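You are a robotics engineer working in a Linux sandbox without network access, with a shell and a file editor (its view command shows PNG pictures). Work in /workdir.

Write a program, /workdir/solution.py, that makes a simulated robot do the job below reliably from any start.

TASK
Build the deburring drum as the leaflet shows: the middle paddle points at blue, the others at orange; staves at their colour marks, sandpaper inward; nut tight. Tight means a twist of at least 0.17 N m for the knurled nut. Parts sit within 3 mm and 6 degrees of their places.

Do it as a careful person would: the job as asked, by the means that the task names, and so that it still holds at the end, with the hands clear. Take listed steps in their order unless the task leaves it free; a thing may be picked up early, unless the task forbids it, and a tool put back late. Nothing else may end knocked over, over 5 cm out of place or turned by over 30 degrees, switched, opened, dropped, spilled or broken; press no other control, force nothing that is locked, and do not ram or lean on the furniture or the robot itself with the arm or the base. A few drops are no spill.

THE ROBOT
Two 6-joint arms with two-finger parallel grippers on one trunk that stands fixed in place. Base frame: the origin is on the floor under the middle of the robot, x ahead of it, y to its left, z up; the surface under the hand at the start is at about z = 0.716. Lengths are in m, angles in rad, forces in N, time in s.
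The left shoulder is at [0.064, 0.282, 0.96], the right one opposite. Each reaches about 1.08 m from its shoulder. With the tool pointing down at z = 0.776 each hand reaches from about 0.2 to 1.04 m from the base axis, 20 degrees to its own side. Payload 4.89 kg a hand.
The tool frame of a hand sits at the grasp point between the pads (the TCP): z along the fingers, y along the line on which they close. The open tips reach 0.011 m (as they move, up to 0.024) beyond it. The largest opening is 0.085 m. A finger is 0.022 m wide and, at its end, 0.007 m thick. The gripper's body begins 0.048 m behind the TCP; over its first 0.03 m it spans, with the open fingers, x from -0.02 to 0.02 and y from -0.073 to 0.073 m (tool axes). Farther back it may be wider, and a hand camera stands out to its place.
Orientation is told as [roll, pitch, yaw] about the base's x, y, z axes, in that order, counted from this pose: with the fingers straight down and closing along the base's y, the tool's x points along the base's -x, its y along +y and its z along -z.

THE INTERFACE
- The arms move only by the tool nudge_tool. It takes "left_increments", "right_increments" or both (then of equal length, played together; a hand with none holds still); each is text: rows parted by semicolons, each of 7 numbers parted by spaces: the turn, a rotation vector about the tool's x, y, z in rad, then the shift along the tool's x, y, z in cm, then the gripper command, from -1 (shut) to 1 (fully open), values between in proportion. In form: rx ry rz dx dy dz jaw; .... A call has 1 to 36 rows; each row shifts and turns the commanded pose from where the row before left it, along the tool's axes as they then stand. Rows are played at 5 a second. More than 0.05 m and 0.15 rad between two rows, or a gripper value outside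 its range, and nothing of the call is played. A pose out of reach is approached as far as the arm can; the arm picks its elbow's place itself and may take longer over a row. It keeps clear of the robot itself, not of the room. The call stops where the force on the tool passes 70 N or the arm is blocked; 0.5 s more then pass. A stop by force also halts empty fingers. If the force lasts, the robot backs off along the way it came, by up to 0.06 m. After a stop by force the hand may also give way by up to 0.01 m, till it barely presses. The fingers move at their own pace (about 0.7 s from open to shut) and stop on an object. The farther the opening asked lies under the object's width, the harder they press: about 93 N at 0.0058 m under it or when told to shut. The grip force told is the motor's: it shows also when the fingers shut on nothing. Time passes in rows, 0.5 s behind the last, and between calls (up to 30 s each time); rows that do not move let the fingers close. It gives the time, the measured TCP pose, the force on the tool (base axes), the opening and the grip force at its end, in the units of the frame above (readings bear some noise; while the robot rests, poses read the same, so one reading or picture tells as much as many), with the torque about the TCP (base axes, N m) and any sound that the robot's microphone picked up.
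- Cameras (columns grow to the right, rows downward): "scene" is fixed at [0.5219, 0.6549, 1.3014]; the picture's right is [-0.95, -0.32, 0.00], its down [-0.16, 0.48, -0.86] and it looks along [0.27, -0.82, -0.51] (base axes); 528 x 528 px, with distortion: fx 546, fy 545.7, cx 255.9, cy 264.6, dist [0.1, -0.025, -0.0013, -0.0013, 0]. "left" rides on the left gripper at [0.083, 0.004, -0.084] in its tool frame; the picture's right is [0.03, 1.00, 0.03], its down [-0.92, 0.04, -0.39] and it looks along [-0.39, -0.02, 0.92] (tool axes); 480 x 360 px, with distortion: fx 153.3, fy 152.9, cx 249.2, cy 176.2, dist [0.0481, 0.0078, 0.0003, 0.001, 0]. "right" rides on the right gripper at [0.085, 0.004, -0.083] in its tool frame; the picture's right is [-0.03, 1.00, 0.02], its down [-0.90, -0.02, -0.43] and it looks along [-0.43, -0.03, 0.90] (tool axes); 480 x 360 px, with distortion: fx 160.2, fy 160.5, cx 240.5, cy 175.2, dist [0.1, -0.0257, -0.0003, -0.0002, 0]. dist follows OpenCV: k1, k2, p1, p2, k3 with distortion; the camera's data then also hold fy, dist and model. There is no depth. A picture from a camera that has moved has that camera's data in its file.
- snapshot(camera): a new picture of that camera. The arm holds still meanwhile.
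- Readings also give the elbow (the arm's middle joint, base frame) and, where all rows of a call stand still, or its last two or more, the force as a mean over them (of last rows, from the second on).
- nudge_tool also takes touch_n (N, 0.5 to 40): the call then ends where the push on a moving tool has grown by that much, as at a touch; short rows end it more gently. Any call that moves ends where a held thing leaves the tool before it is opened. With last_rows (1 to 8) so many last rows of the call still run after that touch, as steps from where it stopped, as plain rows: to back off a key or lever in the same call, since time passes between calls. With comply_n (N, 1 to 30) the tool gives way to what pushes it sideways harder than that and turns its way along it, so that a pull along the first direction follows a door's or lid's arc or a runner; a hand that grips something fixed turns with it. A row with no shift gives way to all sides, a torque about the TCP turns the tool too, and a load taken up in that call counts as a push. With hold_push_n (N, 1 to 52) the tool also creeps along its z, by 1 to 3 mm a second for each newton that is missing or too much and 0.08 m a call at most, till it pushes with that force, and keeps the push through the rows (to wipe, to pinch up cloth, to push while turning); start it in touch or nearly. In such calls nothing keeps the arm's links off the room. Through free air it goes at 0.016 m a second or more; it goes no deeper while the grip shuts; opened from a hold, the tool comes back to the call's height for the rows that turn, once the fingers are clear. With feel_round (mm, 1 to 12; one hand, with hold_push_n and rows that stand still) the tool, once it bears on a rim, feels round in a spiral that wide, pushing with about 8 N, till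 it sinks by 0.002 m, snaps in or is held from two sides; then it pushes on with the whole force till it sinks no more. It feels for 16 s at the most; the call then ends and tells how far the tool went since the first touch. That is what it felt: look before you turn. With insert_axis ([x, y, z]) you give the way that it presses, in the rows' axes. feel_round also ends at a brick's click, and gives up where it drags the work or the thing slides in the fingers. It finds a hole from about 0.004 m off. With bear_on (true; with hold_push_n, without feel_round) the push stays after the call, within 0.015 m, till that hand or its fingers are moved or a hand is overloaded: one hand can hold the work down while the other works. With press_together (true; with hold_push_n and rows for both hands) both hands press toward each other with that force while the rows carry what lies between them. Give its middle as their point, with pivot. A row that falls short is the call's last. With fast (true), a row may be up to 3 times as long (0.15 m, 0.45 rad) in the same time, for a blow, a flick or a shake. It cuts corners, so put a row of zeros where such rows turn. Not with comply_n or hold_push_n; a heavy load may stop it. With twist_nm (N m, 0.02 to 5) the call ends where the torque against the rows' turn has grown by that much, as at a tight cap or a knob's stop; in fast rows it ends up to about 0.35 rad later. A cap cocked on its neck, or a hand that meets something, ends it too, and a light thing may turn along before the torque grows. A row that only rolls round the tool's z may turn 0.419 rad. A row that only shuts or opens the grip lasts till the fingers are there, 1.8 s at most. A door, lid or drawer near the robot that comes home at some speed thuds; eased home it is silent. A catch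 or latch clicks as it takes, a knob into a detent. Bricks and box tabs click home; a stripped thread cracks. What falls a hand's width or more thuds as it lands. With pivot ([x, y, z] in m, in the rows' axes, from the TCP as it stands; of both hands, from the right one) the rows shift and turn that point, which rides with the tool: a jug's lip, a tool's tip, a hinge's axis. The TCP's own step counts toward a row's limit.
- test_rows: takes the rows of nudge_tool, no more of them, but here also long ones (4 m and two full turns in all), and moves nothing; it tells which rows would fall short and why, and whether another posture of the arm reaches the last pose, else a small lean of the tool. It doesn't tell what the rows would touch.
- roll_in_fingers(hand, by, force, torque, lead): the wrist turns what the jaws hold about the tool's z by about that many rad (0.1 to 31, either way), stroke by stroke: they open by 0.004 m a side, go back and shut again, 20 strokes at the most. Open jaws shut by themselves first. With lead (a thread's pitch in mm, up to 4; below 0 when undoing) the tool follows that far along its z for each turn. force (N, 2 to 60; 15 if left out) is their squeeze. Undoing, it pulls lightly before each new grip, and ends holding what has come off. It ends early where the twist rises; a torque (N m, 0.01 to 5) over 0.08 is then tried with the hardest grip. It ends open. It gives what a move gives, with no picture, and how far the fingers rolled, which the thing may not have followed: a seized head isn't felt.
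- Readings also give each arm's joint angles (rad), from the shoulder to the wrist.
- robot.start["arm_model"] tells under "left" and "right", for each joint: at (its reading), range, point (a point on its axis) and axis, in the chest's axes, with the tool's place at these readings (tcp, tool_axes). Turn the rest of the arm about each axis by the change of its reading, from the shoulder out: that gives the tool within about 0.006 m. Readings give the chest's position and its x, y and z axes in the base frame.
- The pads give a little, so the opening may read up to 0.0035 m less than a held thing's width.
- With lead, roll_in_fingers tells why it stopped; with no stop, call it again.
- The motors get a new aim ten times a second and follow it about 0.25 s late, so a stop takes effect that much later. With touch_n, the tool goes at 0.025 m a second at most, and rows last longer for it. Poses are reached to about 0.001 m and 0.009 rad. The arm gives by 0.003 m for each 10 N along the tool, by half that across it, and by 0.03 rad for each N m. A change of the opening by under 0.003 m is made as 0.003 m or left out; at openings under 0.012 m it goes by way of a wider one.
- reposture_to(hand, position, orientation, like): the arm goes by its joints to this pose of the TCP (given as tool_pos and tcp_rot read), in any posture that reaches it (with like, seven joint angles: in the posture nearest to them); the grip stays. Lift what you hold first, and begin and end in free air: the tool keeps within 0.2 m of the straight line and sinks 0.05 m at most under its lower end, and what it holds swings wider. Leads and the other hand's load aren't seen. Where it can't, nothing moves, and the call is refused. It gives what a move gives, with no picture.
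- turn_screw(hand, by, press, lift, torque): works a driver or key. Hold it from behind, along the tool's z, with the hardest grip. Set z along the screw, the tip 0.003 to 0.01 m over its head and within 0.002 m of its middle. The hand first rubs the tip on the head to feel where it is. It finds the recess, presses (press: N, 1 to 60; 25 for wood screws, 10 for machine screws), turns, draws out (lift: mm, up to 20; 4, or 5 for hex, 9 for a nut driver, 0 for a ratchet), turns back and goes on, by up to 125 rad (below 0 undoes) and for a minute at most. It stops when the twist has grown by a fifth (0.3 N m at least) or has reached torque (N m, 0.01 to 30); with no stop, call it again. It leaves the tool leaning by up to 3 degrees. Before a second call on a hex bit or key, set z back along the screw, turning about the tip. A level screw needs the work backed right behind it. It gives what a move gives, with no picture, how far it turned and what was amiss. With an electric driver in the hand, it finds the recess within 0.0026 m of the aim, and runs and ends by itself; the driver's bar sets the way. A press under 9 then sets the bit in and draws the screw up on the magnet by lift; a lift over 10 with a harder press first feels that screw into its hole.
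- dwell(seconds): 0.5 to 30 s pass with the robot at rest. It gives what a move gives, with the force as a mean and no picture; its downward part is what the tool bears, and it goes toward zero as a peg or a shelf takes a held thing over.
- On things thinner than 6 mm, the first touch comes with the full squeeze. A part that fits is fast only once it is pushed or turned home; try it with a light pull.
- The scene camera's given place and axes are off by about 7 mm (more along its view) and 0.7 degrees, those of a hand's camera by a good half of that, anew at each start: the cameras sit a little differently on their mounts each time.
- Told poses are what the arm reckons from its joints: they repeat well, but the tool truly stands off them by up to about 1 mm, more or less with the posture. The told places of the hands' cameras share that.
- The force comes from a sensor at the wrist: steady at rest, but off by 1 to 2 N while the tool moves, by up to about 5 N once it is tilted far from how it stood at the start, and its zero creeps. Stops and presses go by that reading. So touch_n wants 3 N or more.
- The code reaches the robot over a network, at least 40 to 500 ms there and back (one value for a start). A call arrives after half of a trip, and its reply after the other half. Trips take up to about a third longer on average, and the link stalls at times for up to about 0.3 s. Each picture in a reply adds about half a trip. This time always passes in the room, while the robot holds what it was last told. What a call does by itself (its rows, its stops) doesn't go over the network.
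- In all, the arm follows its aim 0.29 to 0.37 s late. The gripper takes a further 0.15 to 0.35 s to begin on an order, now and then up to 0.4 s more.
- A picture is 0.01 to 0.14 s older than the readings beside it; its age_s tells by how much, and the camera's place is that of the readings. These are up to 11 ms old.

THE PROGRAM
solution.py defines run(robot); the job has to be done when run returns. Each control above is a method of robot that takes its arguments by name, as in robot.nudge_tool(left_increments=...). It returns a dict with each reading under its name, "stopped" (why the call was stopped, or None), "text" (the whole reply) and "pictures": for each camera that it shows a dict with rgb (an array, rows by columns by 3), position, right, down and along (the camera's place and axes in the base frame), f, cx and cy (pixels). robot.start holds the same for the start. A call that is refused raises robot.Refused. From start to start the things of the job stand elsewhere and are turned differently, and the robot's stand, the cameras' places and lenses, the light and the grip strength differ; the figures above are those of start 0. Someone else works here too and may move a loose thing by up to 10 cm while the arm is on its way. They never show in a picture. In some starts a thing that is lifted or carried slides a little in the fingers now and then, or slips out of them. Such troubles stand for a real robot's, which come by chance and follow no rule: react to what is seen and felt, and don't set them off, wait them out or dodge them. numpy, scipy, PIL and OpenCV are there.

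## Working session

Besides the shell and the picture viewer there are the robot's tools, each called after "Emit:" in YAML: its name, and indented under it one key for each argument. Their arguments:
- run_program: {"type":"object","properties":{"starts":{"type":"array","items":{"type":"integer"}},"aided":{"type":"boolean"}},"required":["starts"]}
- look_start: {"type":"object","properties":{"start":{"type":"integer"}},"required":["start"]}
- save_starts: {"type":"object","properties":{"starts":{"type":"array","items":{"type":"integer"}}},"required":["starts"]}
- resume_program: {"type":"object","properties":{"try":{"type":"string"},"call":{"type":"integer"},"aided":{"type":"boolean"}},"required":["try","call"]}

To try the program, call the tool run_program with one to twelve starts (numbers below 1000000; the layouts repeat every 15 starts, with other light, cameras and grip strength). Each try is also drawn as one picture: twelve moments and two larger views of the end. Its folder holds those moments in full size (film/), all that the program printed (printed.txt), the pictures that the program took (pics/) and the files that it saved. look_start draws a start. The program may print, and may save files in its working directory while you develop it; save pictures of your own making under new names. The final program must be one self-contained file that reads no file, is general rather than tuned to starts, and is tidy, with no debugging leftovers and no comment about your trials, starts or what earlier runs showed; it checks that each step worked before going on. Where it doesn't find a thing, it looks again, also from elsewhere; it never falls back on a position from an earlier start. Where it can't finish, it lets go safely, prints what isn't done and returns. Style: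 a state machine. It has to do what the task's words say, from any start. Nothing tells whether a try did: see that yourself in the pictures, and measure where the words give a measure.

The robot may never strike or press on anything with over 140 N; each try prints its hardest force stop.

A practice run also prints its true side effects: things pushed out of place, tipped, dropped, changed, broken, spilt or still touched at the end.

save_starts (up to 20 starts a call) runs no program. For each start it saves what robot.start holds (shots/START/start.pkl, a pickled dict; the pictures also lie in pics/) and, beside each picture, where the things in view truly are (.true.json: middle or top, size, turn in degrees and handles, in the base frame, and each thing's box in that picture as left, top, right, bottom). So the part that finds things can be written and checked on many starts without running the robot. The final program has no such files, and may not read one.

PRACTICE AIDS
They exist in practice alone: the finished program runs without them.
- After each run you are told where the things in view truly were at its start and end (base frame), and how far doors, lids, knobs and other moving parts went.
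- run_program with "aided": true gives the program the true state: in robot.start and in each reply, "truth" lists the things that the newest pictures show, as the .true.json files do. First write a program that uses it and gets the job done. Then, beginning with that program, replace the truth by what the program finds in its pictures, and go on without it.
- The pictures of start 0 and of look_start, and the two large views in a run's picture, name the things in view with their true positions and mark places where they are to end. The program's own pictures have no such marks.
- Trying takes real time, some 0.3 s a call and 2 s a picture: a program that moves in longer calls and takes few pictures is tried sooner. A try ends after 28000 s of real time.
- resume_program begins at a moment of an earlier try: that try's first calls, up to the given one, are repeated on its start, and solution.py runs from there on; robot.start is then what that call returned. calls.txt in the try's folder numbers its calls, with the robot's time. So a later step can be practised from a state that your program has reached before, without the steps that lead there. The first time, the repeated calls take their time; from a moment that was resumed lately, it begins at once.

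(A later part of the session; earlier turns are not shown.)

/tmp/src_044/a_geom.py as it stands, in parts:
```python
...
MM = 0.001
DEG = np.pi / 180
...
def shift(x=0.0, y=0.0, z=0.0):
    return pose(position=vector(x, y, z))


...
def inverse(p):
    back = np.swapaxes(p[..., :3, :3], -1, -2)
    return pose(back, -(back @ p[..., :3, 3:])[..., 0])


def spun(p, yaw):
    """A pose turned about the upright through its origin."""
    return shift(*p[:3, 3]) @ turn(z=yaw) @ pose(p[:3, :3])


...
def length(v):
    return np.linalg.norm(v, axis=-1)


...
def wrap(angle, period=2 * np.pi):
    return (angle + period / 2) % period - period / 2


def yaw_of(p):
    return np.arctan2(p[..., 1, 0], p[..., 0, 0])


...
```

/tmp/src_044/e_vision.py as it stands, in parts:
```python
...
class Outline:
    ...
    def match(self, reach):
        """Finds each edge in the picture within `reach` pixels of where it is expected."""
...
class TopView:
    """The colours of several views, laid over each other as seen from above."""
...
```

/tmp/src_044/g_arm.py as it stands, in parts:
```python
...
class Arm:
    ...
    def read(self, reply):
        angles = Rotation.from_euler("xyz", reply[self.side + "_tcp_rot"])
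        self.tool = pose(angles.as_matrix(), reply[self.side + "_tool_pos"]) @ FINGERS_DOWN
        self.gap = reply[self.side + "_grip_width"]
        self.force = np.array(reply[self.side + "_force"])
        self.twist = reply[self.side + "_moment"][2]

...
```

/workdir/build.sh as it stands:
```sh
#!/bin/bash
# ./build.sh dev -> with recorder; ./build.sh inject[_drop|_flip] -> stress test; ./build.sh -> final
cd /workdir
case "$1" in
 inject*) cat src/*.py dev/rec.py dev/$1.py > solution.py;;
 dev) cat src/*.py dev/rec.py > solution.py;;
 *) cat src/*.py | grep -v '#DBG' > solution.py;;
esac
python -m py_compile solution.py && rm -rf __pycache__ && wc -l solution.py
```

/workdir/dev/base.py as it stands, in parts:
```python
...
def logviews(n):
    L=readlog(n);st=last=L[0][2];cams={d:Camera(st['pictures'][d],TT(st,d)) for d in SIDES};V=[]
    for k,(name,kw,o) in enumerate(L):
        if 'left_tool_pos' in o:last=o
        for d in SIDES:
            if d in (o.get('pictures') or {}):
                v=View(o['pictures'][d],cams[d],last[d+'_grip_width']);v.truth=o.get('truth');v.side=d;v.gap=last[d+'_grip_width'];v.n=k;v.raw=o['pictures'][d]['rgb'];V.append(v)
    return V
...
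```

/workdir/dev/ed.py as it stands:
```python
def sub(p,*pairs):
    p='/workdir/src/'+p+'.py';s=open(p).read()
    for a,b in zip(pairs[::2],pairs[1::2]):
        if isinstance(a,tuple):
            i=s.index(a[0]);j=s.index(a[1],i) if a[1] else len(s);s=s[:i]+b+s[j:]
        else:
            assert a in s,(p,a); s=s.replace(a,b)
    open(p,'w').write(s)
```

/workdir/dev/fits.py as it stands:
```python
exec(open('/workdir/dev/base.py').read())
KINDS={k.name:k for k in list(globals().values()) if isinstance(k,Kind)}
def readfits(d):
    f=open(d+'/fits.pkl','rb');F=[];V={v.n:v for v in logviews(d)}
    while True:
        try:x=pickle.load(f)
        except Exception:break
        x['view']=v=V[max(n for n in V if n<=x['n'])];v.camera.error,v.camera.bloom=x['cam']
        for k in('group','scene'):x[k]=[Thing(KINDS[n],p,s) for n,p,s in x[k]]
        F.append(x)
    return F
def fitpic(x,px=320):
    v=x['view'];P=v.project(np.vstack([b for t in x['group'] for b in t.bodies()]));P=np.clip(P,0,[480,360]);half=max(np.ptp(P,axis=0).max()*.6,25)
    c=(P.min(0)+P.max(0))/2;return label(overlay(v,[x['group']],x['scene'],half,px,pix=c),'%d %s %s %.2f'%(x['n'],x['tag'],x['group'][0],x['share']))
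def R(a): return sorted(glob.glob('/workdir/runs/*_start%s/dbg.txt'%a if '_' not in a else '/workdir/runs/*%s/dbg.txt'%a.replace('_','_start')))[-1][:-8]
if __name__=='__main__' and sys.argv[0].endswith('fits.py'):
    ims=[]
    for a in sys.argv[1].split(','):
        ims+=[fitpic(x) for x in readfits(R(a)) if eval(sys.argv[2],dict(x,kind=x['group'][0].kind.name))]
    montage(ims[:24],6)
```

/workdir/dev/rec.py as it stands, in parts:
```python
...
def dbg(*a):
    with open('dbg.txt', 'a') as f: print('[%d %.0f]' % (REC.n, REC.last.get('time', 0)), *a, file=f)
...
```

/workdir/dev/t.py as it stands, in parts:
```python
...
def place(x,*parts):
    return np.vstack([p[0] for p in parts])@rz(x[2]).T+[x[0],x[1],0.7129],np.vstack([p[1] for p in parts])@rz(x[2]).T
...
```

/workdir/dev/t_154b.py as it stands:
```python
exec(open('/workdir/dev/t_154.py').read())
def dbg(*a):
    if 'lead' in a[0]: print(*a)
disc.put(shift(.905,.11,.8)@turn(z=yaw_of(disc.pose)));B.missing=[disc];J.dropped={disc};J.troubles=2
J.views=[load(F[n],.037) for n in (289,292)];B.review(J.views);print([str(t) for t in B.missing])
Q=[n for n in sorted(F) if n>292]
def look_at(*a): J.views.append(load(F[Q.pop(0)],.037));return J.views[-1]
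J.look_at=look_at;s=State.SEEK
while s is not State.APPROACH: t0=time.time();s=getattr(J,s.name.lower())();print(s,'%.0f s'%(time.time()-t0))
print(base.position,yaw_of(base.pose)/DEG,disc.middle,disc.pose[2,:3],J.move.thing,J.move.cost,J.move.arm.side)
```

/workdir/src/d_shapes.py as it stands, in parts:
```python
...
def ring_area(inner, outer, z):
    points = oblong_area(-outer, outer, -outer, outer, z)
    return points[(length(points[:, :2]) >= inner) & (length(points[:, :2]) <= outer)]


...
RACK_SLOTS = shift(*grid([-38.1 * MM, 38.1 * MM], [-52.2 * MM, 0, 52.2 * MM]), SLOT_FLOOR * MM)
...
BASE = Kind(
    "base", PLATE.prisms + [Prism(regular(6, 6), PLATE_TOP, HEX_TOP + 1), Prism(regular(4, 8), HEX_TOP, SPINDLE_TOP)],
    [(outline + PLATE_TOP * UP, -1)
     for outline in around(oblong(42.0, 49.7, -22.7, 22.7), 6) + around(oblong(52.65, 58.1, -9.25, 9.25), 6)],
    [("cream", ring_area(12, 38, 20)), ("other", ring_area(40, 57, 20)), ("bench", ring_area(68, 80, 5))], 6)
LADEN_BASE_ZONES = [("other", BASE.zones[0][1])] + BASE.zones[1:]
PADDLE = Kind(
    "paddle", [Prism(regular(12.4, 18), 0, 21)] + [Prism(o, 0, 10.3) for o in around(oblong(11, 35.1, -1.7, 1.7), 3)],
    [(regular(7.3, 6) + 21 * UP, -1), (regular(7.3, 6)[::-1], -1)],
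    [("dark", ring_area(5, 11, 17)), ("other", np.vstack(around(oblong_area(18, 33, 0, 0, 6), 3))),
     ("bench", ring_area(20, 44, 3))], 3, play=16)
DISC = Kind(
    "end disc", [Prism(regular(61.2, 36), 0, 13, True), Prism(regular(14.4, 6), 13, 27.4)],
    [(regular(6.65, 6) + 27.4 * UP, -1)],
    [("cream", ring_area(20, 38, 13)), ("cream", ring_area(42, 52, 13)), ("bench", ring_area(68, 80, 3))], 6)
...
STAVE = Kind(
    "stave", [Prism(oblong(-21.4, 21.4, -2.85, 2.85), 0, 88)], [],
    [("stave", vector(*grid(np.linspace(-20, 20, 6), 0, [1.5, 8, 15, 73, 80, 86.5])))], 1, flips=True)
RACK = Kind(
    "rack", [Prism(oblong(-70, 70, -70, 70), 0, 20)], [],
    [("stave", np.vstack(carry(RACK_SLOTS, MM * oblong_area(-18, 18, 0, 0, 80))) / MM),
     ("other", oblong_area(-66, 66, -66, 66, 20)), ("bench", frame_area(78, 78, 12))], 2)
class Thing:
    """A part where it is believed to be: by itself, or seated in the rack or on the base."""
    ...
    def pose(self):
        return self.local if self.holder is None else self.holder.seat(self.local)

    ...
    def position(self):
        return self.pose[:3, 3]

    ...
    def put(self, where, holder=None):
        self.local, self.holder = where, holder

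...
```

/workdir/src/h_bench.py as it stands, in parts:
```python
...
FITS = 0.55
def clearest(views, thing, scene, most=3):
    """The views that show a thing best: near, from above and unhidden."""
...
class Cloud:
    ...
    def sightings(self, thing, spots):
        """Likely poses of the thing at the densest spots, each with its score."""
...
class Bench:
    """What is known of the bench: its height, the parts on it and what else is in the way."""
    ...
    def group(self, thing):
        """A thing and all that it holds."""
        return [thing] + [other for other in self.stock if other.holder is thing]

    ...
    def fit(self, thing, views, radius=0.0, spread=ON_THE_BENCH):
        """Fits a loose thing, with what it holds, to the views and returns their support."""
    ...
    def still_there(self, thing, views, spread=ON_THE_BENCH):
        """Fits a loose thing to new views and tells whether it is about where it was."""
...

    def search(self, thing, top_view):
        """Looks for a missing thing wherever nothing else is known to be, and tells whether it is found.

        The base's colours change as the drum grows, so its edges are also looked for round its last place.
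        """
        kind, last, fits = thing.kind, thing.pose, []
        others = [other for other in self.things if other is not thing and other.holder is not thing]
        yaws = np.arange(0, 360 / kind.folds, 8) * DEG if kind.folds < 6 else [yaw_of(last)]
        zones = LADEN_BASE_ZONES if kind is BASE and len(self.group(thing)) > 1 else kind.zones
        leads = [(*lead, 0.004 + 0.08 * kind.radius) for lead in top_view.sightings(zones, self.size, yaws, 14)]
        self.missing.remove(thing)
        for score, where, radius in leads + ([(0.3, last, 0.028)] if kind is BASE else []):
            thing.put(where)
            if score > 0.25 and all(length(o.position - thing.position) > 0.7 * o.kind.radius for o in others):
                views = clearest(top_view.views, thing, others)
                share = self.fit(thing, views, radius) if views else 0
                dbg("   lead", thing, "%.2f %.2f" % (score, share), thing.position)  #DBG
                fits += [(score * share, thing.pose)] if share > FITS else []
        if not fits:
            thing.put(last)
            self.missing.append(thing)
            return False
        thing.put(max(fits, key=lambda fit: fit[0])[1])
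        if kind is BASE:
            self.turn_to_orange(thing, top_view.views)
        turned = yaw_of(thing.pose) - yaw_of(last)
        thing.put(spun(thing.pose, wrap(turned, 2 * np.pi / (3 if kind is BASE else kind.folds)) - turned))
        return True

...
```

Emit:
run_program:
  starts: [229,230,231,232]
  aided: true

```text
start 229: the program ran to its end; ended at 867 s after 334 calls; force stops 0; side effects: none; picture: runs/047_start229/film.png
truly, at the start (base frame, m): drum base middle [0.892, 0.243, 0.793], turned 120.0 degrees; sanding stave middle [0.698, 0.498, 0.765], turned 81.0 degrees; sanding stave middle [0.75, 0.489, 0.765], turned 81.0 degrees; sanding stave middle [0.789, 0.405, 0.765], turned -99.0 degrees; sanding stave middle [0.738, 0.414, 0.765], turned 82.0 degrees; sanding stave middle [0.686, 0.422, 0.765], turned -99.0 degrees; sanding stave middle [0.802, 0.481, 0.765], turned 81.0 degrees; drum paddle middle [0.761, 0.285, 0.726], turned -174.0 degrees; drum paddle middle [0.71, 0.14, 0.726], turned -138.0 degrees; drum paddle middle [0.704, 0.049, 0.726], turned 144.0 degrees; drum end disc middle [0.902, 0.051, 0.73], turned -103.0 degrees; ball bearing middle [0.79, 0.172, 0.72], turned -99.0 degrees; drive pulley middle [0.88, -0.07, 0.724], turned 41.0 degrees; knurled nut middle [0.755, -0.109, 0.723], turned -87.0 degrees; stave rack middle [0.744, 0.452, 0.726], turned -99.0 degrees; thumb nut middle [0.62, 0.521, 0.723], turned -135.0 degrees
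truly, at the end (base frame, m): drum base middle [0.884, 0.271, 0.793], turned 115.0 degrees; sanding stave middle [0.842, 0.251, 0.765], turned 116.0 degrees; sanding stave middle [0.88, 0.225, 0.765], turned 176.0 degrees; sanding stave middle [0.922, 0.244, 0.765], turned -124.0 degrees; sanding stave middle [0.846, 0.298, 0.765], turned 56.0 degrees; drum paddle middle [0.891, 0.266, 0.747], turned -126.0 degrees; drum end disc middle [0.884, 0.271, 0.816], turned -122.0 degrees; drive pulley middle [0.884, 0.271, 0.847], turned 114.0 degrees; knurled nut middle [0.884, 0.271, 0.863], turned 19.0 degrees; press punch middle [0.622, 0.627, 0.74], turned -77.0 degrees; press punch middle [0.655, 0.635, 0.74], turned -77.0 degrees; thumb nut middle [0.62, 0.521, 0.723], turned -135.0 degrees; press punch middle [0.689, 0.643, 0.74], turned -77.0 degrees; punch rack middle [0.672, 0.639, 0.727], turned -77.0 degrees; press punch middle [0.722, 0.651, 0.74], turned -77.0 degrees; punch holder middle [0.587, 0.84, 0.722], turned -53.0 degrees

start 230: the program ran to its end; ended at 1080 s after 386 calls; force stops 0; side effects: none; picture: runs/047_start230/film.png
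truly, at the start (base frame, m): drum base middle [0.932, 0.105, 0.788], turned 81.0 degrees; sanding stave middle [0.914, 0.273, 0.76], turned 113.0 degrees; sanding stave middle [0.867, 0.253, 0.76], turned 113.0 degrees; sanding stave middle [0.933, 0.363, 0.76], turned -67.0 degrees; sanding stave middle [0.885, 0.342, 0.76], turned -67.0 degrees; sanding stave middle [0.962, 0.293, 0.76], turned -67.0 degrees; sanding stave middle [0.837, 0.322, 0.76], turned -67.0 degrees; drum paddle middle [0.785, 0.149, 0.722], turned 41.0 degrees; drum paddle middle [0.735, 0.068, 0.722], turned -123.0 degrees; drum paddle middle [0.745, -0.024, 0.722], turned -167.0 degrees; drum end disc middle [0.951, -0.089, 0.725], turned -170.0 degrees; ball bearing middle [0.808, -0.169, 0.716], turned 161.0 degrees; drive pulley middle [0.76, -0.209, 0.719], turned -168.0 degrees; knurled nut middle [0.917, -0.261, 0.719], turned -179.0 degrees; thumb nut middle [0.721, 0.375, 0.719], turned -125.0 degrees; thumb nut middle [0.849, 0.426, 0.719], turned -57.0 degrees
truly, at the end (base frame, m): drum base middle [0.915, 0.206, 0.788], turned 120.0 degrees; sanding stave middle [0.916, 0.161, 0.76], turned -179.0 degrees; sanding stave middle [0.876, 0.183, 0.76], turned 120.0 degrees; sanding stave middle [0.876, 0.229, 0.76], turned 60.0 degrees; drum end disc middle [0.915, 0.206, 0.809], turned 180.0 degrees; drive pulley middle [0.915, 0.206, 0.84], turned -178.0 degrees; knurled nut middle [0.915, 0.206, 0.856], turned 106.0 degrees; press punch middle [0.722, 0.543, 0.738], turned -112.0 degrees; press punch middle [0.756, 0.528, 0.738], turned -112.0 degrees; punch holder middle [0.735, 0.69, 0.717], turned -72.0 degrees; press punch middle [0.79, 0.514, 0.738], turned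 -112.0 degrees; punch rack middle [0.773, 0.521, 0.724], turned -112.0 degrees

start 231: the program ran to its end; ended at 1169 s after 364 calls; force stops 0; side effects: none; picture: runs/047_start231/film.png
truly, at the start (base frame, m): drum base middle [0.744, -0.11, 0.801], turned 22.0 degrees; sanding stave middle [0.764, 0.09, 0.771], turned -80.0 degrees; sanding stave middle [0.71, 0.08, 0.771], turned 99.0 degrees; sanding stave middle [0.819, 0.1, 0.771], turned -80.0 degrees; sanding stave middle [0.695, 0.16, 0.771], turned -80.0 degrees; sanding stave middle [0.804, 0.18, 0.771], turned -81.0 degrees; sanding stave middle [0.75, 0.17, 0.771], turned -80.0 degrees; drum paddle middle [0.599, 0.132, 0.73], turned 98.0 degrees; drum paddle middle [0.596, -0.25, 0.73], turned -88.0 degrees; drum paddle middle [0.586, -0.134, 0.73], turned -56.0 degrees; drum end disc middle [0.767, -0.306, 0.733], turned -157.0 degrees; ball bearing middle [0.569, -0.352, 0.723], turned 76.0 degrees; drive pulley middle [0.597, -0.033, 0.727], turned 119.0 degrees; knurled nut middle [0.625, -0.298, 0.726], turned -63.0 degrees; press punch middle [0.539, 0.351, 0.745], turned -82.0 degrees; press punch middle [0.575, 0.356, 0.745], turned -82.0 degrees
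truly, at the end (base frame, m): drum base middle [0.787, -0.023, 0.801], turned 8.0 degrees; sanding stave middle [0.78, 0.026, 0.771], turned 8.0 degrees; sanding stave middle [0.826, 0.008, 0.771], turned -52.0 degrees; sanding stave middle [0.748, -0.052, 0.771], turned 128.0 degrees; sanding stave middle [0.793, -0.071, 0.771], turned -172.0 degrees; sanding stave middle [0.832, -0.041, 0.771], turned -112.0 degrees; sanding stave middle [0.741, -0.004, 0.771], turned 68.0 degrees; drum paddle middle [0.786, -0.014, 0.796], turned 8.0 degrees; drum paddle middle [0.779, -0.019, 0.773], turned 68.0 degrees; drum paddle middle [0.78, -0.027, 0.751], turned 129.0 degrees; drum end disc middle [0.787, -0.022, 0.824], turned -52.0 degrees; drive pulley middle [0.787, -0.022, 0.857], turned 69.0 degrees; blue plug middle [0.569, -0.498, 0.723], turned -11.0 degrees; red plug middle [0.609, -0.459, 0.723], turned 1.0 degrees; press bed middle [0.7, 0.522, 0.783], turned -73.0 degrees; yellow plug middle [0.69, -0.483, 0.723], turned 1.0 degrees

start 232: the program ran to its end; ended at 1030 s after 356 calls; force stops 0; side effects: none; picture: runs/047_start232/film.png
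truly, at the start (base frame, m): drum base middle [0.788, -0.113, 0.794], turned 113.0 degrees; sanding stave middle [0.749, 0.127, 0.765], turned -105.0 degrees; sanding stave middle [0.768, 0.205, 0.765], turned -104.0 degrees; sanding stave middle [0.695, 0.14, 0.765], turned -104.0 degrees; sanding stave middle [0.715, 0.218, 0.765], turned 76.0 degrees; sanding stave middle [0.822, 0.191, 0.765], turned 76.0 degrees; sanding stave middle [0.802, 0.113, 0.765], turned 76.0 degrees; drum paddle middle [0.59, -0.315, 0.724], turned 113.0 degrees; drum paddle middle [0.641, -0.031, 0.724], turned -49.0 degrees; drum paddle middle [0.608, -0.194, 0.724], turned 54.0 degrees; drum end disc middle [0.788, -0.296, 0.727], turned -7.0 degrees; ball bearing middle [0.595, -0.135, 0.717], turned 106.0 degrees; drive pulley middle [0.619, 0.152, 0.721], turned -90.0 degrees; knurled nut middle [0.673, -0.15, 0.721], turned -12.0 degrees; red plug middle [0.584, -0.398, 0.717], turned -10.0 degrees; black plug middle [0.645, -0.431, 0.718], turned -28.0 degrees
truly, at the end (base frame, m): drum base middle [0.794, -0.113, 0.794], turned 110.0 degrees; sanding stave middle [0.84, -0.096, 0.765], turned -70.0 degrees; sanding stave middle [0.831, -0.144, 0.765], turned -130.0 degrees; sanding stave middle [0.802, -0.065, 0.765], turned -10.0 degrees; sanding stave middle [0.786, -0.161, 0.765], turned 170.0 degrees; blue plug middle [0.536, -0.47, 0.717], turned -9.0 degrees; punch holder middle [0.678, 0.531, 0.718], turned -108.0 degrees; yellow plug middle [0.684, -0.525, 0.717], turned 15.0 degrees; red plug middle [0.584, -0.398, 0.717], turned -10.0 degrees; black plug middle [0.645, -0.431, 0.718], turned -28.0 degrees; press punch middle [0.708, 0.381, 0.739], turned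 -103.0 degrees
```

```bash
cd /workdir && python dev/story.py 46
```

```text
(no output)
```

```bash
cd /workdir && python dev/story.py 47; grep -h -E "lead base" runs/047_*/dbg.txt | awk '$6>0.45' | cut -c1-70 | head -40
```

```text
047_229: paL52 paL35 <shoved 3 41> stL38 !base is not where it was@99 <shoved 4 75> stL38 !base is not where it was@123 stL-38 stL38 stL-30 diL15 beL0 puL30 <shoved 12 68> nuL0 !base is not where it was@268 <shoved 13 74> !base is not where it was@284 | The drum is built and its nut is tight.
047_230: paR45 <shoved 1 67> paL35 !paddle is not where it was@54 paL35 BAL15c9 stL38 <shoved 5 68> stL38 !orange stave is not where it was@147 stL38 !base is not where it was@159 stL25 stL38 diL45 beL30 <shoved 11 22> puL15 !base is not where it was@288 nuR45 <shoved 13 74> !base is not where it was@322 !not found: base@342 | The drum is built and its nut is tight.
047_231: !too few pictures show base where it was@28 paR52 paR35 <shoved 2 59> paR35 !base is not where it was@105 stL30 stR25 h[0.9 0.0 3.5 -0.0] stL30 <shoved 6 64> stL30 !base is not where it was@182 stL38 stR38 diR15 beR0 puR0 <shoved 12 37> nuR0 !base is not where it was@292 <shoved 13 73> !base is not where it was@312 | The drum is built and its nut is tight.
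047_232: paR52 <shoved 1 28> paR35 !base is not where it was@61 paR35 stL25 h[0.1 2.0 3.3 0.2] stR30 stR38 <shoved 6 37> stR25 !base is not where it was@157 stL30 h[0.2 1.2 9.6 0.1] <sunk 10.1> stR30 diR0 beR0 <shoved 11 39> puR0 !base is not where it was@256 h[-0.4 0.6 2.9 7.8] <sunk 2.1> nuR0 <shoved 13 50> !base is not where it was@297 | The drum is built and its nut is tight.
[104 281]    lead base 0.91 0.93 [0.886 0.268 0.715]
[128 347]    lead base 0.88 0.93 [0.886 0.269 0.715]
[273 701]    lead base 0.51 0.95 [0.884 0.271 0.715]
[288 741]    lead base 0.50 0.93 [0.883 0.271 0.715]
[60 189]    lead base 0.96 0.97 [0.932 0.105 0.71 ]
[164 446]    lead base 0.57 0.58 [0.909 0.207 0.71 ]
[293 790]    lead base 0.30 0.93 [0.91  0.207 0.71 ]
[346 956]    lead base 0.58 0.90 [0.912 0.207 0.71 ]
[110 362]    lead base 0.81 0.92 [ 0.787 -0.029  0.718]
[187 608]    lead base 0.66 0.85 [ 0.786 -0.027  0.718]
[301 960]    lead base 0.40 0.87 [ 0.787 -0.024  0.718]
[316 1009]    lead base 0.50 0.89 [ 0.787 -0.024  0.718]
[66 184]    lead base 0.92 0.97 [ 0.789 -0.111  0.712]
[66 184]    lead base 0.30 0.97 [ 0.789 -0.111  0.712]
[162 457]    lead base 0.76 0.92 [ 0.791 -0.11   0.712]
[261 731]    lead base 0.30 0.92 [ 0.791 -0.109  0.712]
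[307 886]    lead base 0.48 0.94 [ 0.792 -0.112  0.712]
```

```bash
cd /workdir && grep -E "^\[(159|16[0-9]|17[0-9]) " runs/047_start230/dbg.txt | grep -v "lead base" | cut -c1-120; python - <<'EOF'
import re
for l in open('/workdir/runs/047_start230/dbg.txt'):
    m=re.match(r'\[(\d+) .*lead base (\S+) (\S+) \[\s*(\S+)\s+(\S+)',l)
    if m and int(m[1]) in (164,293,326,328,330,336,342,346) and abs(float(m[4])-.912)<.06 and abs(float(m[5])-.207)<.06: print(m.groups())
EOF
```

```text
[159 439]   held orange stave 0.64 [-0.0 -0.1 -0.0 -0.0 0.0 -0.0] ERR [0.6 1.5 -0.3 0.3]
[159 439]   locate base 0.03 [0.7 0.9 0.0 -0.0 0.0 -2.0] ERR [-122.4 -49.9 -1.5 20.2]
[159 439] TROUBLE the base is not where it was
[159 439] RECOVER
[164 446]   locate base 0.03 [1.0 -0.4 0.0 0.0 -0.0 1.8] ERR [-122.2 -51.1 -1.5 24.0]
[164 446]   locate end disc 0.94 [-0.0 -0.0 0.0 -0.0 -0.0 1.5] ERR [-0.7 0.8 -1.6 1.4]
[164 446] missing ['base']
[164 446] SEEK
[164 446] FIND
[166 469]   held orange stave 0.64 [-0.0 0.0 -0.0 0.0 0.0 0.0] ERR [-0.8 0.7 -0.9 -0.2]
[166 469]   locate rack 0.92 [0.3 0.5 0.0 -0.0 0.0 0.0] ERR [-0.4 1.6 -1.2 -0.0]
[169 481] try high 0.1 [ 0.274 -0.399] [-0.8 -1.9  0.5]
[169 481] RELEASE
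[173 487]   locate rack 0.90 [0.3 -0.4 0.0 -0.0 0.0 -0.3] ERR [-0.1 1.2 -1.2 -0.4]
[173 487] MOVE orange stave -> orange stave left lean 25 cost 3.6 cpu 71
[176 495]   locate rack 0.85 [0.6 -0.3 0.0 -0.0 0.0 0.3] ERR [0.5 1.0 -1.2 -0.1]
[179 502]   held orange stave 0.87 [-0.1 0.5 -0.0 -0.0 0.0 -0.0] ERR [0.1 1.3 -1.7 0.1]
('164', '0.57', '0.58', '0.909', '0.207')
('164', '0.30', '0.20', '0.953', '0.211')
('164', '0.27', '0.23', '0.872', '0.241')
('293', '0.37', '0.11', '0.895', '0.197')
('293', '0.29', '0.11', '0.938', '0.157')
('293', '0.30', '0.93', '0.91', '0.207')
('326', '0.39', '0.07', '0.886', '0.164')
('328', '0.36', '0.14', '0.901', '0.193')
('328', '0.35', '0.12', '0.934', '0.207')
('346', '0.58', '0.90', '0.912', '0.207')
('346', '0.30', '0.09', '0.881', '0.231')
```

```bash
cd /workdir && export OMP_NUM_THREADS=1 OPENBLAS_NUM_THREADS=1; python - <<'EOF'
exec(open('dev/ed.py').read())
sub('d_shapes', '''LADEN_BASE_ZONES = [("other", BASE.zones[0][1])] + BASE.zones[1:]
''', '''OPEN_DRUM = [("other", ring_area(12, 38, 20))] + BASE.zones[1:]
SHUT_DRUM = [("other", ring_area(20, 38, 98)), ("cream", ring_area(44, 57, 98)), ("bench", ring_area(66, 76, 98))]
''')
sub('h_bench', '''        zones = LADEN_BASE_ZONES if kind is BASE and len(self.group(thing)) > 1 else kind.zones
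''', '''        load = [other.kind for other in self.group(thing)[1:]]
        zones = SHUT_DRUM if DISC in load else OPEN_DRUM if PADDLE in load else kind.zones
''', '''        thing.put(max(fits, key=lambda fit: fit[0])[1])
        if kind is BASE:
''', '''        thing.put(max(fits, key=lambda fit: fit[0])[1])
        if kind is BASE:
            self.still_there(thing, clearest(top_view.views, thing, others))
''', "The base's colours change as the drum grows, so its edges are also looked for round its last place.",
"The base's colours change as the drum grows; its edges are also looked for round its last place.")
EOF
cat > dev/t_drum.py <<'EOF'
exec(open('/workdir/dev/fits.py').read())
L=[]
def dbg(*a):
    if 'lead' in a[0]: L.append((*map(float,a[2].split()),a[3].copy()))
def dbg_fit(j,tag,v,g,share,b): global LAST;LAST=share
for d in sorted(glob.glob('/workdir/runs/047_*')):
    V=logviews(d);F=readfits(d);ns=[int(l[1:].split()[0]) for l in open(d+'/dbg.txt') if "missing ['base" in l]
    for n in ns:
        x=[x for x in F if x['n']==n and x['group'][0].kind is BASE]
        if not x: continue
        x=x[0];b=x['group'][0];B=Bench();B.height,B.size=b.position[2],b.size;B.stock=[b]+x['scene']
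        for t in x['group'][1:]:
            l=inverse(b.pose)@t.pose;l[:3,3]/=b.size;B.stock.append(Thing(t.kind,l,t.size,holder=b))
        vs=[v for v in V if v.n<=n][-2:]
        for v in vs: v.camera.error,v.camera.bloom=x['cam']
        T=[y for v in V if v.n<=n for y in v.truth or [] if y['name']=='drum base'][-1];B.missing=[b];L.clear();LAST=0;t0=time.time();ok=B.search(b,TopView(vs,B.height))
        good=[(k,s,q) for k,(s,q,p) in enumerate(L) if length((p-T['centre'])[:2])<.005]
        print(d[-3:],n,len(x['group'])-1,ok,'%.2f'%LAST,'err %.1f %.1f'%(length((b.position-T['centre'])[:2])/MM,wrap(yaw_of(b.pose)-(T['yaw']+90)*DEG,120*DEG)/DEG),good,'false %.2f'%max([0]+[q for s,q,p in L if length((p-T['centre'])[:2])>.005]),'%.0fs'%(time.time()-t0))
EOF
timeout 570 python dev/t_drum.py
```

```text
Traceback (most recent call last):
  File "/workdir/dev/t_drum.py", line 16, in <module>
    T=[y for v in V if v.n<=n for y in v.truth or [] if y['name']=='drum base'][-1];B.missing=[b];L.clear();LAST=0;t0=time.time();ok=B.search(b,TopView(vs,B.height))
                                                                                                                                     ~~~~~~~~^^^^^^^^^^^^^^^^^^^^^^^^
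  File "/workdir/src/h_bench.py", line 210, in search
    leads = [(*lead, 0.004 + 0.08 * kind.radius) for lead in top_view.sightings(zones, self.size, yaws, 14)]
                                                             ~~~~~~~~~~~~~~~~~~^^^^^^^^^^^^^^^^^^^^^^^^^^^^
  File "/workdir/src/e_vision.py", line 227, in sightings
    score = score * cv2.filter2D(self.layer(colour, round(size * points[0, 2], 3)), -1, kernel)
                    ~~~~~~~~~~~~^^^^^^^^^^^^^^^^^^^^^^^^^^^^^^^^^^^^^^^^^^^^^^^^^^^^^^^^^^^^^^^
cv2.error: OpenCV(4.12.0) /io/opencv/modules/core/src/alloc.cpp:73: error: (-4:Insufficient memory) Failed to allocate 5441955840 bytes in function 'OutOfMemoryError'
```

```bash
cd /workdir && export OMP_NUM_THREADS=1 OPENBLAS_NUM_THREADS=1; grep -n "self.zones" src/d_shapes.py; python - <<'EOF'
exec(open('dev/ed.py').read())
sub('d_shapes', '''OPEN_DRUM = [("other", ring_area(12, 38, 20))] + BASE.zones[1:]
SHUT_DRUM = [("other", ring_area(20, 38, 98)), ("cream", ring_area(44, 57, 98)), ("bench", ring_area(66, 76, 98))]
''', '''OPEN_DRUM = [("other", MM * ring_area(12, 38, 20))] + BASE.zones[1:]
SHUT_DRUM = [(colour, MM * ring_area(inner, outer, 98))
             for colour, inner, outer in (("other", 20, 38), ("cream", 44, 57), ("bench", 66, 76))]
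''')
EOF
timeout 570 python dev/t_drum.py
```

```text
76:        self.zones = [(colour, MM * points) for colour, points in zones]
229 104 3 True 0.93 err 0.8 0.1 [(0, 0.91, 0.93)] false 0.23 13s
229 128 4 True 0.93 err 0.4 -0.2 [(0, 0.88, 0.93)] false 0.23 12s
229 273 12 True 0.95 err 1.0 -0.2 [(0, 0.7, 0.95)] false 0.11 5s
229 288 13 True 0.93 err 0.3 -0.4 [(0, 0.59, 0.93)] false 0.11 6s
230 58 1 False 0.00 err 68.3 -19.5 [] false 0.17 4s
230 164 5 True 0.91 err 0.7 -0.4 [(0, 0.57, 0.67)] false 0.21 10s
230 293 11 True 0.93 err 1.3 -0.0 [(0, 0.58, 0.93), (2, 0.3, 0.93)] false 0.19 5s
230 326 13 True 0.90 err 1.1 0.1 [(0, 0.43, 0.9)] false 0.00 1s
231 110 2 True 0.92 err 0.6 0.0 [(0, 0.79, 0.93)] false 0.22 9s
231 187 6 True 0.85 err 0.6 0.7 [(0, 0.66, 0.85)] false 0.25 14s
231 297 12 True 0.86 err 0.7 0.2 [(0, 0.47, 0.86)] false 0.17 5s
231 316 13 True 0.89 err 0.3 -0.1 [(0, 0.34, 0.89)] false 0.10 6s
232 66 1 True 0.97 err 1.0 0.5 [(0, 0.92, 0.97), (14, 0.3, 0.97)] false 0.23 11s
232 162 6 True 0.92 err 1.3 0.1 [(0, 0.77, 0.93)] false 0.37 15s
232 261 11 True 0.92 err 0.6 -0.1 [(0, 0.81, 0.92), (1, 0.3, 0.92)] false 0.00 6s
232 301 13 True 0.95 err 0.8 -0.4 [(0, 0.83, 0.95)] false 0.16 5s
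```

```bash
cd /workdir && export OMP_NUM_THREADS=1 OPENBLAS_NUM_THREADS=1; grep -n "^RACK = " -A6 src/d_shapes.py; python - <<'EOF'
exec(open('dev/ed.py').read())
sub('h_bench', 'fits += [(score * share, thing.pose)] if share > FITS else []', 'fits += [(score * share, thing.pose, views)] if share > FITS else []',
'''        thing.put(max(fits, key=lambda fit: fit[0])[1])
        if kind is BASE:
            self.still_there(thing, clearest(top_view.views, thing, others))
''', '''        _, thing.local, views = max(fits, key=lambda fit: fit[0])
        if kind is BASE:
            self.still_there(thing, views)
''')
EOF
cat > dev/t_rack2.py <<'EOF'
exec(open('/workdir/dev/fits.py').read())
out=[]
for d in sorted(glob.glob('/workdir/runs/04[017]_*')):
    F=readfits(d);R=[x for x in F if x['group'][0].kind is RACK and x['share']>.7];r=R[-1]['group'][0];V=logviews(d)
    n=max(x['n'] for x in F if x['tag']=='held' and x['group'][0].kind is STAVE)
    vs=clearest([v for v in V if v.n>n],r,[])
    if not vs: continue
    S=TopView(vs,r.position[2]).sightings(RACK.zones,r.size,np.arange(0,180,8)*DEG,14)
    out.append((d[-3:],[(k,round(float(s),2),round(length((w[:3,3]-r.position)[:2])/MM),round(wrap(yaw_of(w)-yaw_of(r.pose),np.pi)/DEG)) for k,(s,w) in enumerate(S) if length((w[:3,3]-r.position)[:2])<.03]))
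print(out)
EOF
timeout 570 python dev/t_rack2.py
```

```text
128:RACK = Kind(
129-    "rack", [Prism(oblong(-70, 70, -70, 70), 0, 20)], [],
130-    [("stave", np.vstack(carry(RACK_SLOTS, MM * oblong_area(-18, 18, 0, 0, 80))) / MM),
131-     ("other", oblong_area(-66, 66, -66, 66, 20)), ("bench", frame_area(78, 78, 12))], 2)
132-
133-
134-class Thing:
[('200', [(0, 0.38, 11, 75)]), ('201', [(0, 0.22, 13, 80)]), ('202', []), ('203', [(0, 0.36, 11, 1)]), ('204', [(0, 0.32, 29, -76)]), ('210', [(0, 0.48, 6, -88)]), ('t93', [(0, 0.49, 4, 86)]), ('t94', []), ('225', [(0, 0.37, 6, -81)]), ('226', [(0, 0.3, 6, -1)]), ('227', [(0, 0.28, 2, -18)]), ('228', [(0, 0.33, 17, -89)]), ('229', [(0, 0.27, 11, -81)]), ('230', [(0, 0.33, 5, -88)]), ('231', [(0, 0.28, 12, 87)]), ('232', [(0, 0.29, 7, -4)])]
```

```bash
cd /workdir && export OMP_NUM_THREADS=1 OPENBLAS_NUM_THREADS=1; python - <<'EOF'
s=open('src/h_bench.py').read()
a=s.index('    def search(self, thing, top_view):');b=s.index('            thing.put(where)\n            if score > 0.25')
s=s[:a]+'''    def leads(self, thing, top_view):
        """Where to look for a missing thing: a score, a pose and how far it may lie off that.

        The base and the rack change their looks as the drum grows; they are then also tried round their last place.
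        """
        kind, load = thing.kind, [other.kind for other in self.group(thing)[1:]]
        zones = SHUT_DRUM if DISC in load else OPEN_DRUM if PADDLE in load else kind.zones
        yaws = np.arange(0, 360 / kind.folds, 8) * DEG if kind.folds < 6 else [yaw_of(thing.pose)]
        if kind is RACK and len(load) < len(RACK_SLOTS):
            zones, yaws = zones[1:], yaw_of(thing.pose) + np.arange(-40, 45, 8) * DEG
        leads = [(*lead, 0.004 + 0.08 * kind.radius) for lead in top_view.sightings(zones, self.size, yaws, 14)]
        return leads if zones is kind.zones else leads + [(0.3, thing.pose, 0.028)]

    def search(self, thing, top_view):
        """Looks for a missing thing wherever nothing else is known to be, and tells whether it is found."""
        kind, last, fits = thing.kind, thing.pose, []
        others = [other for other in self.things if other is not thing and other.holder is not thing]
        self.missing.remove(thing)
        for score, where, radius in self.leads(thing, top_view):
'''+s[b:]
open('src/h_bench.py','w').write(s)
EOF
cat > dev/t_rack3.py <<'EOF'
exec(open('/workdir/dev/fits.py').read())
def dbg(*a): pass
dbg_fit=dbg
for d in sorted(glob.glob('/workdir/runs/04[017]_*')):
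    F=readfits(d);R=[x for x in F if x['group'][0].kind is RACK and x['share']>.7];V=logviews(d);out=[]
    for x,empty in ((R[-1],1),([x for x in R if len(x['group'])==4][-1],0)):
        r=x['group'][0];true=r.pose.copy();B=Bench();B.height,B.size=r.position[2],r.size;B.stock=[r]+x['scene']
        for t in ([] if empty else x['group'][1:]):
            l=inverse(r.pose)@t.pose;l[:3,3]/=r.size;B.stock.append(Thing(t.kind,l,t.size,holder=r))
        n=max(x['n'] for x in F if x['tag']=='held' and x['group'][0].kind is STAVE)
        vs=clearest([v for v in V if (v.n>n if empty else x['n']-14<v.n<=x['n'])],r,[])
        if not vs: out.append('-');continue
        for v in vs: v.camera.error,v.camera.bloom=[y['cam'] for y in F if y['view'].side==v.side and y['tag']=='held'][-1]
        r.put(shift(.04,.04)@spun(true,.3));B.missing=[r];ok=B.search(r,TopView(vs,B.height))
        out.append('%.0f/%.0f'%(length(r.position-true[:3,3])/MM,wrap(yaw_of(r.pose)-yaw_of(true),2*np.pi)/DEG) if ok else 'no')
    print(d[-3:],*out,end=' | ')
EOF
timeout 570 python dev/t_rack3.py
```

```text
200 0/0 1/0 | 201 0/0 2/0 | 202 0/-0 0/0 | 203 2/0 0/-0 | 204 2/-0 - | 210 1/0 1/0 | t93 1/0 1/0 | t94 no no | 225 2/-1 0/0 | 226 1/0 0/-0 | 227 1/-0 0/-0 | 228 2/0 - | 229 2/0 0/0 | 230 1/-0 1/0 | 231 1/-0 1/0 | 232 1/0 1/0 | 
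```

```bash
cd /workdir && export OMP_NUM_THREADS=1 OPENBLAS_NUM_THREADS=1; python dev/t_154b.py 2>&1 | tail -1; ./build.sh && awk 'length>120{print FILENAME": "FNR}' solution.py; grep -n -i -E "dbg|debug|truth|inject|pickle|open\(" solution.py; cp solution.py /tmp/solution_048.py; rm -rf /tmp/src_048; cp -r src /tmp/src_048; python dev/t_first.py solution.py runs/043_start140
```

```text
[0.899 0.257 0.716] -29.752723421896007 [0.906 0.141 0.737] [-0.104 -0.101  0.989] end disc 0.08073616582795927 left
2178 solution.py
043_start140 16 0.56 0.91 -0.57 0
```

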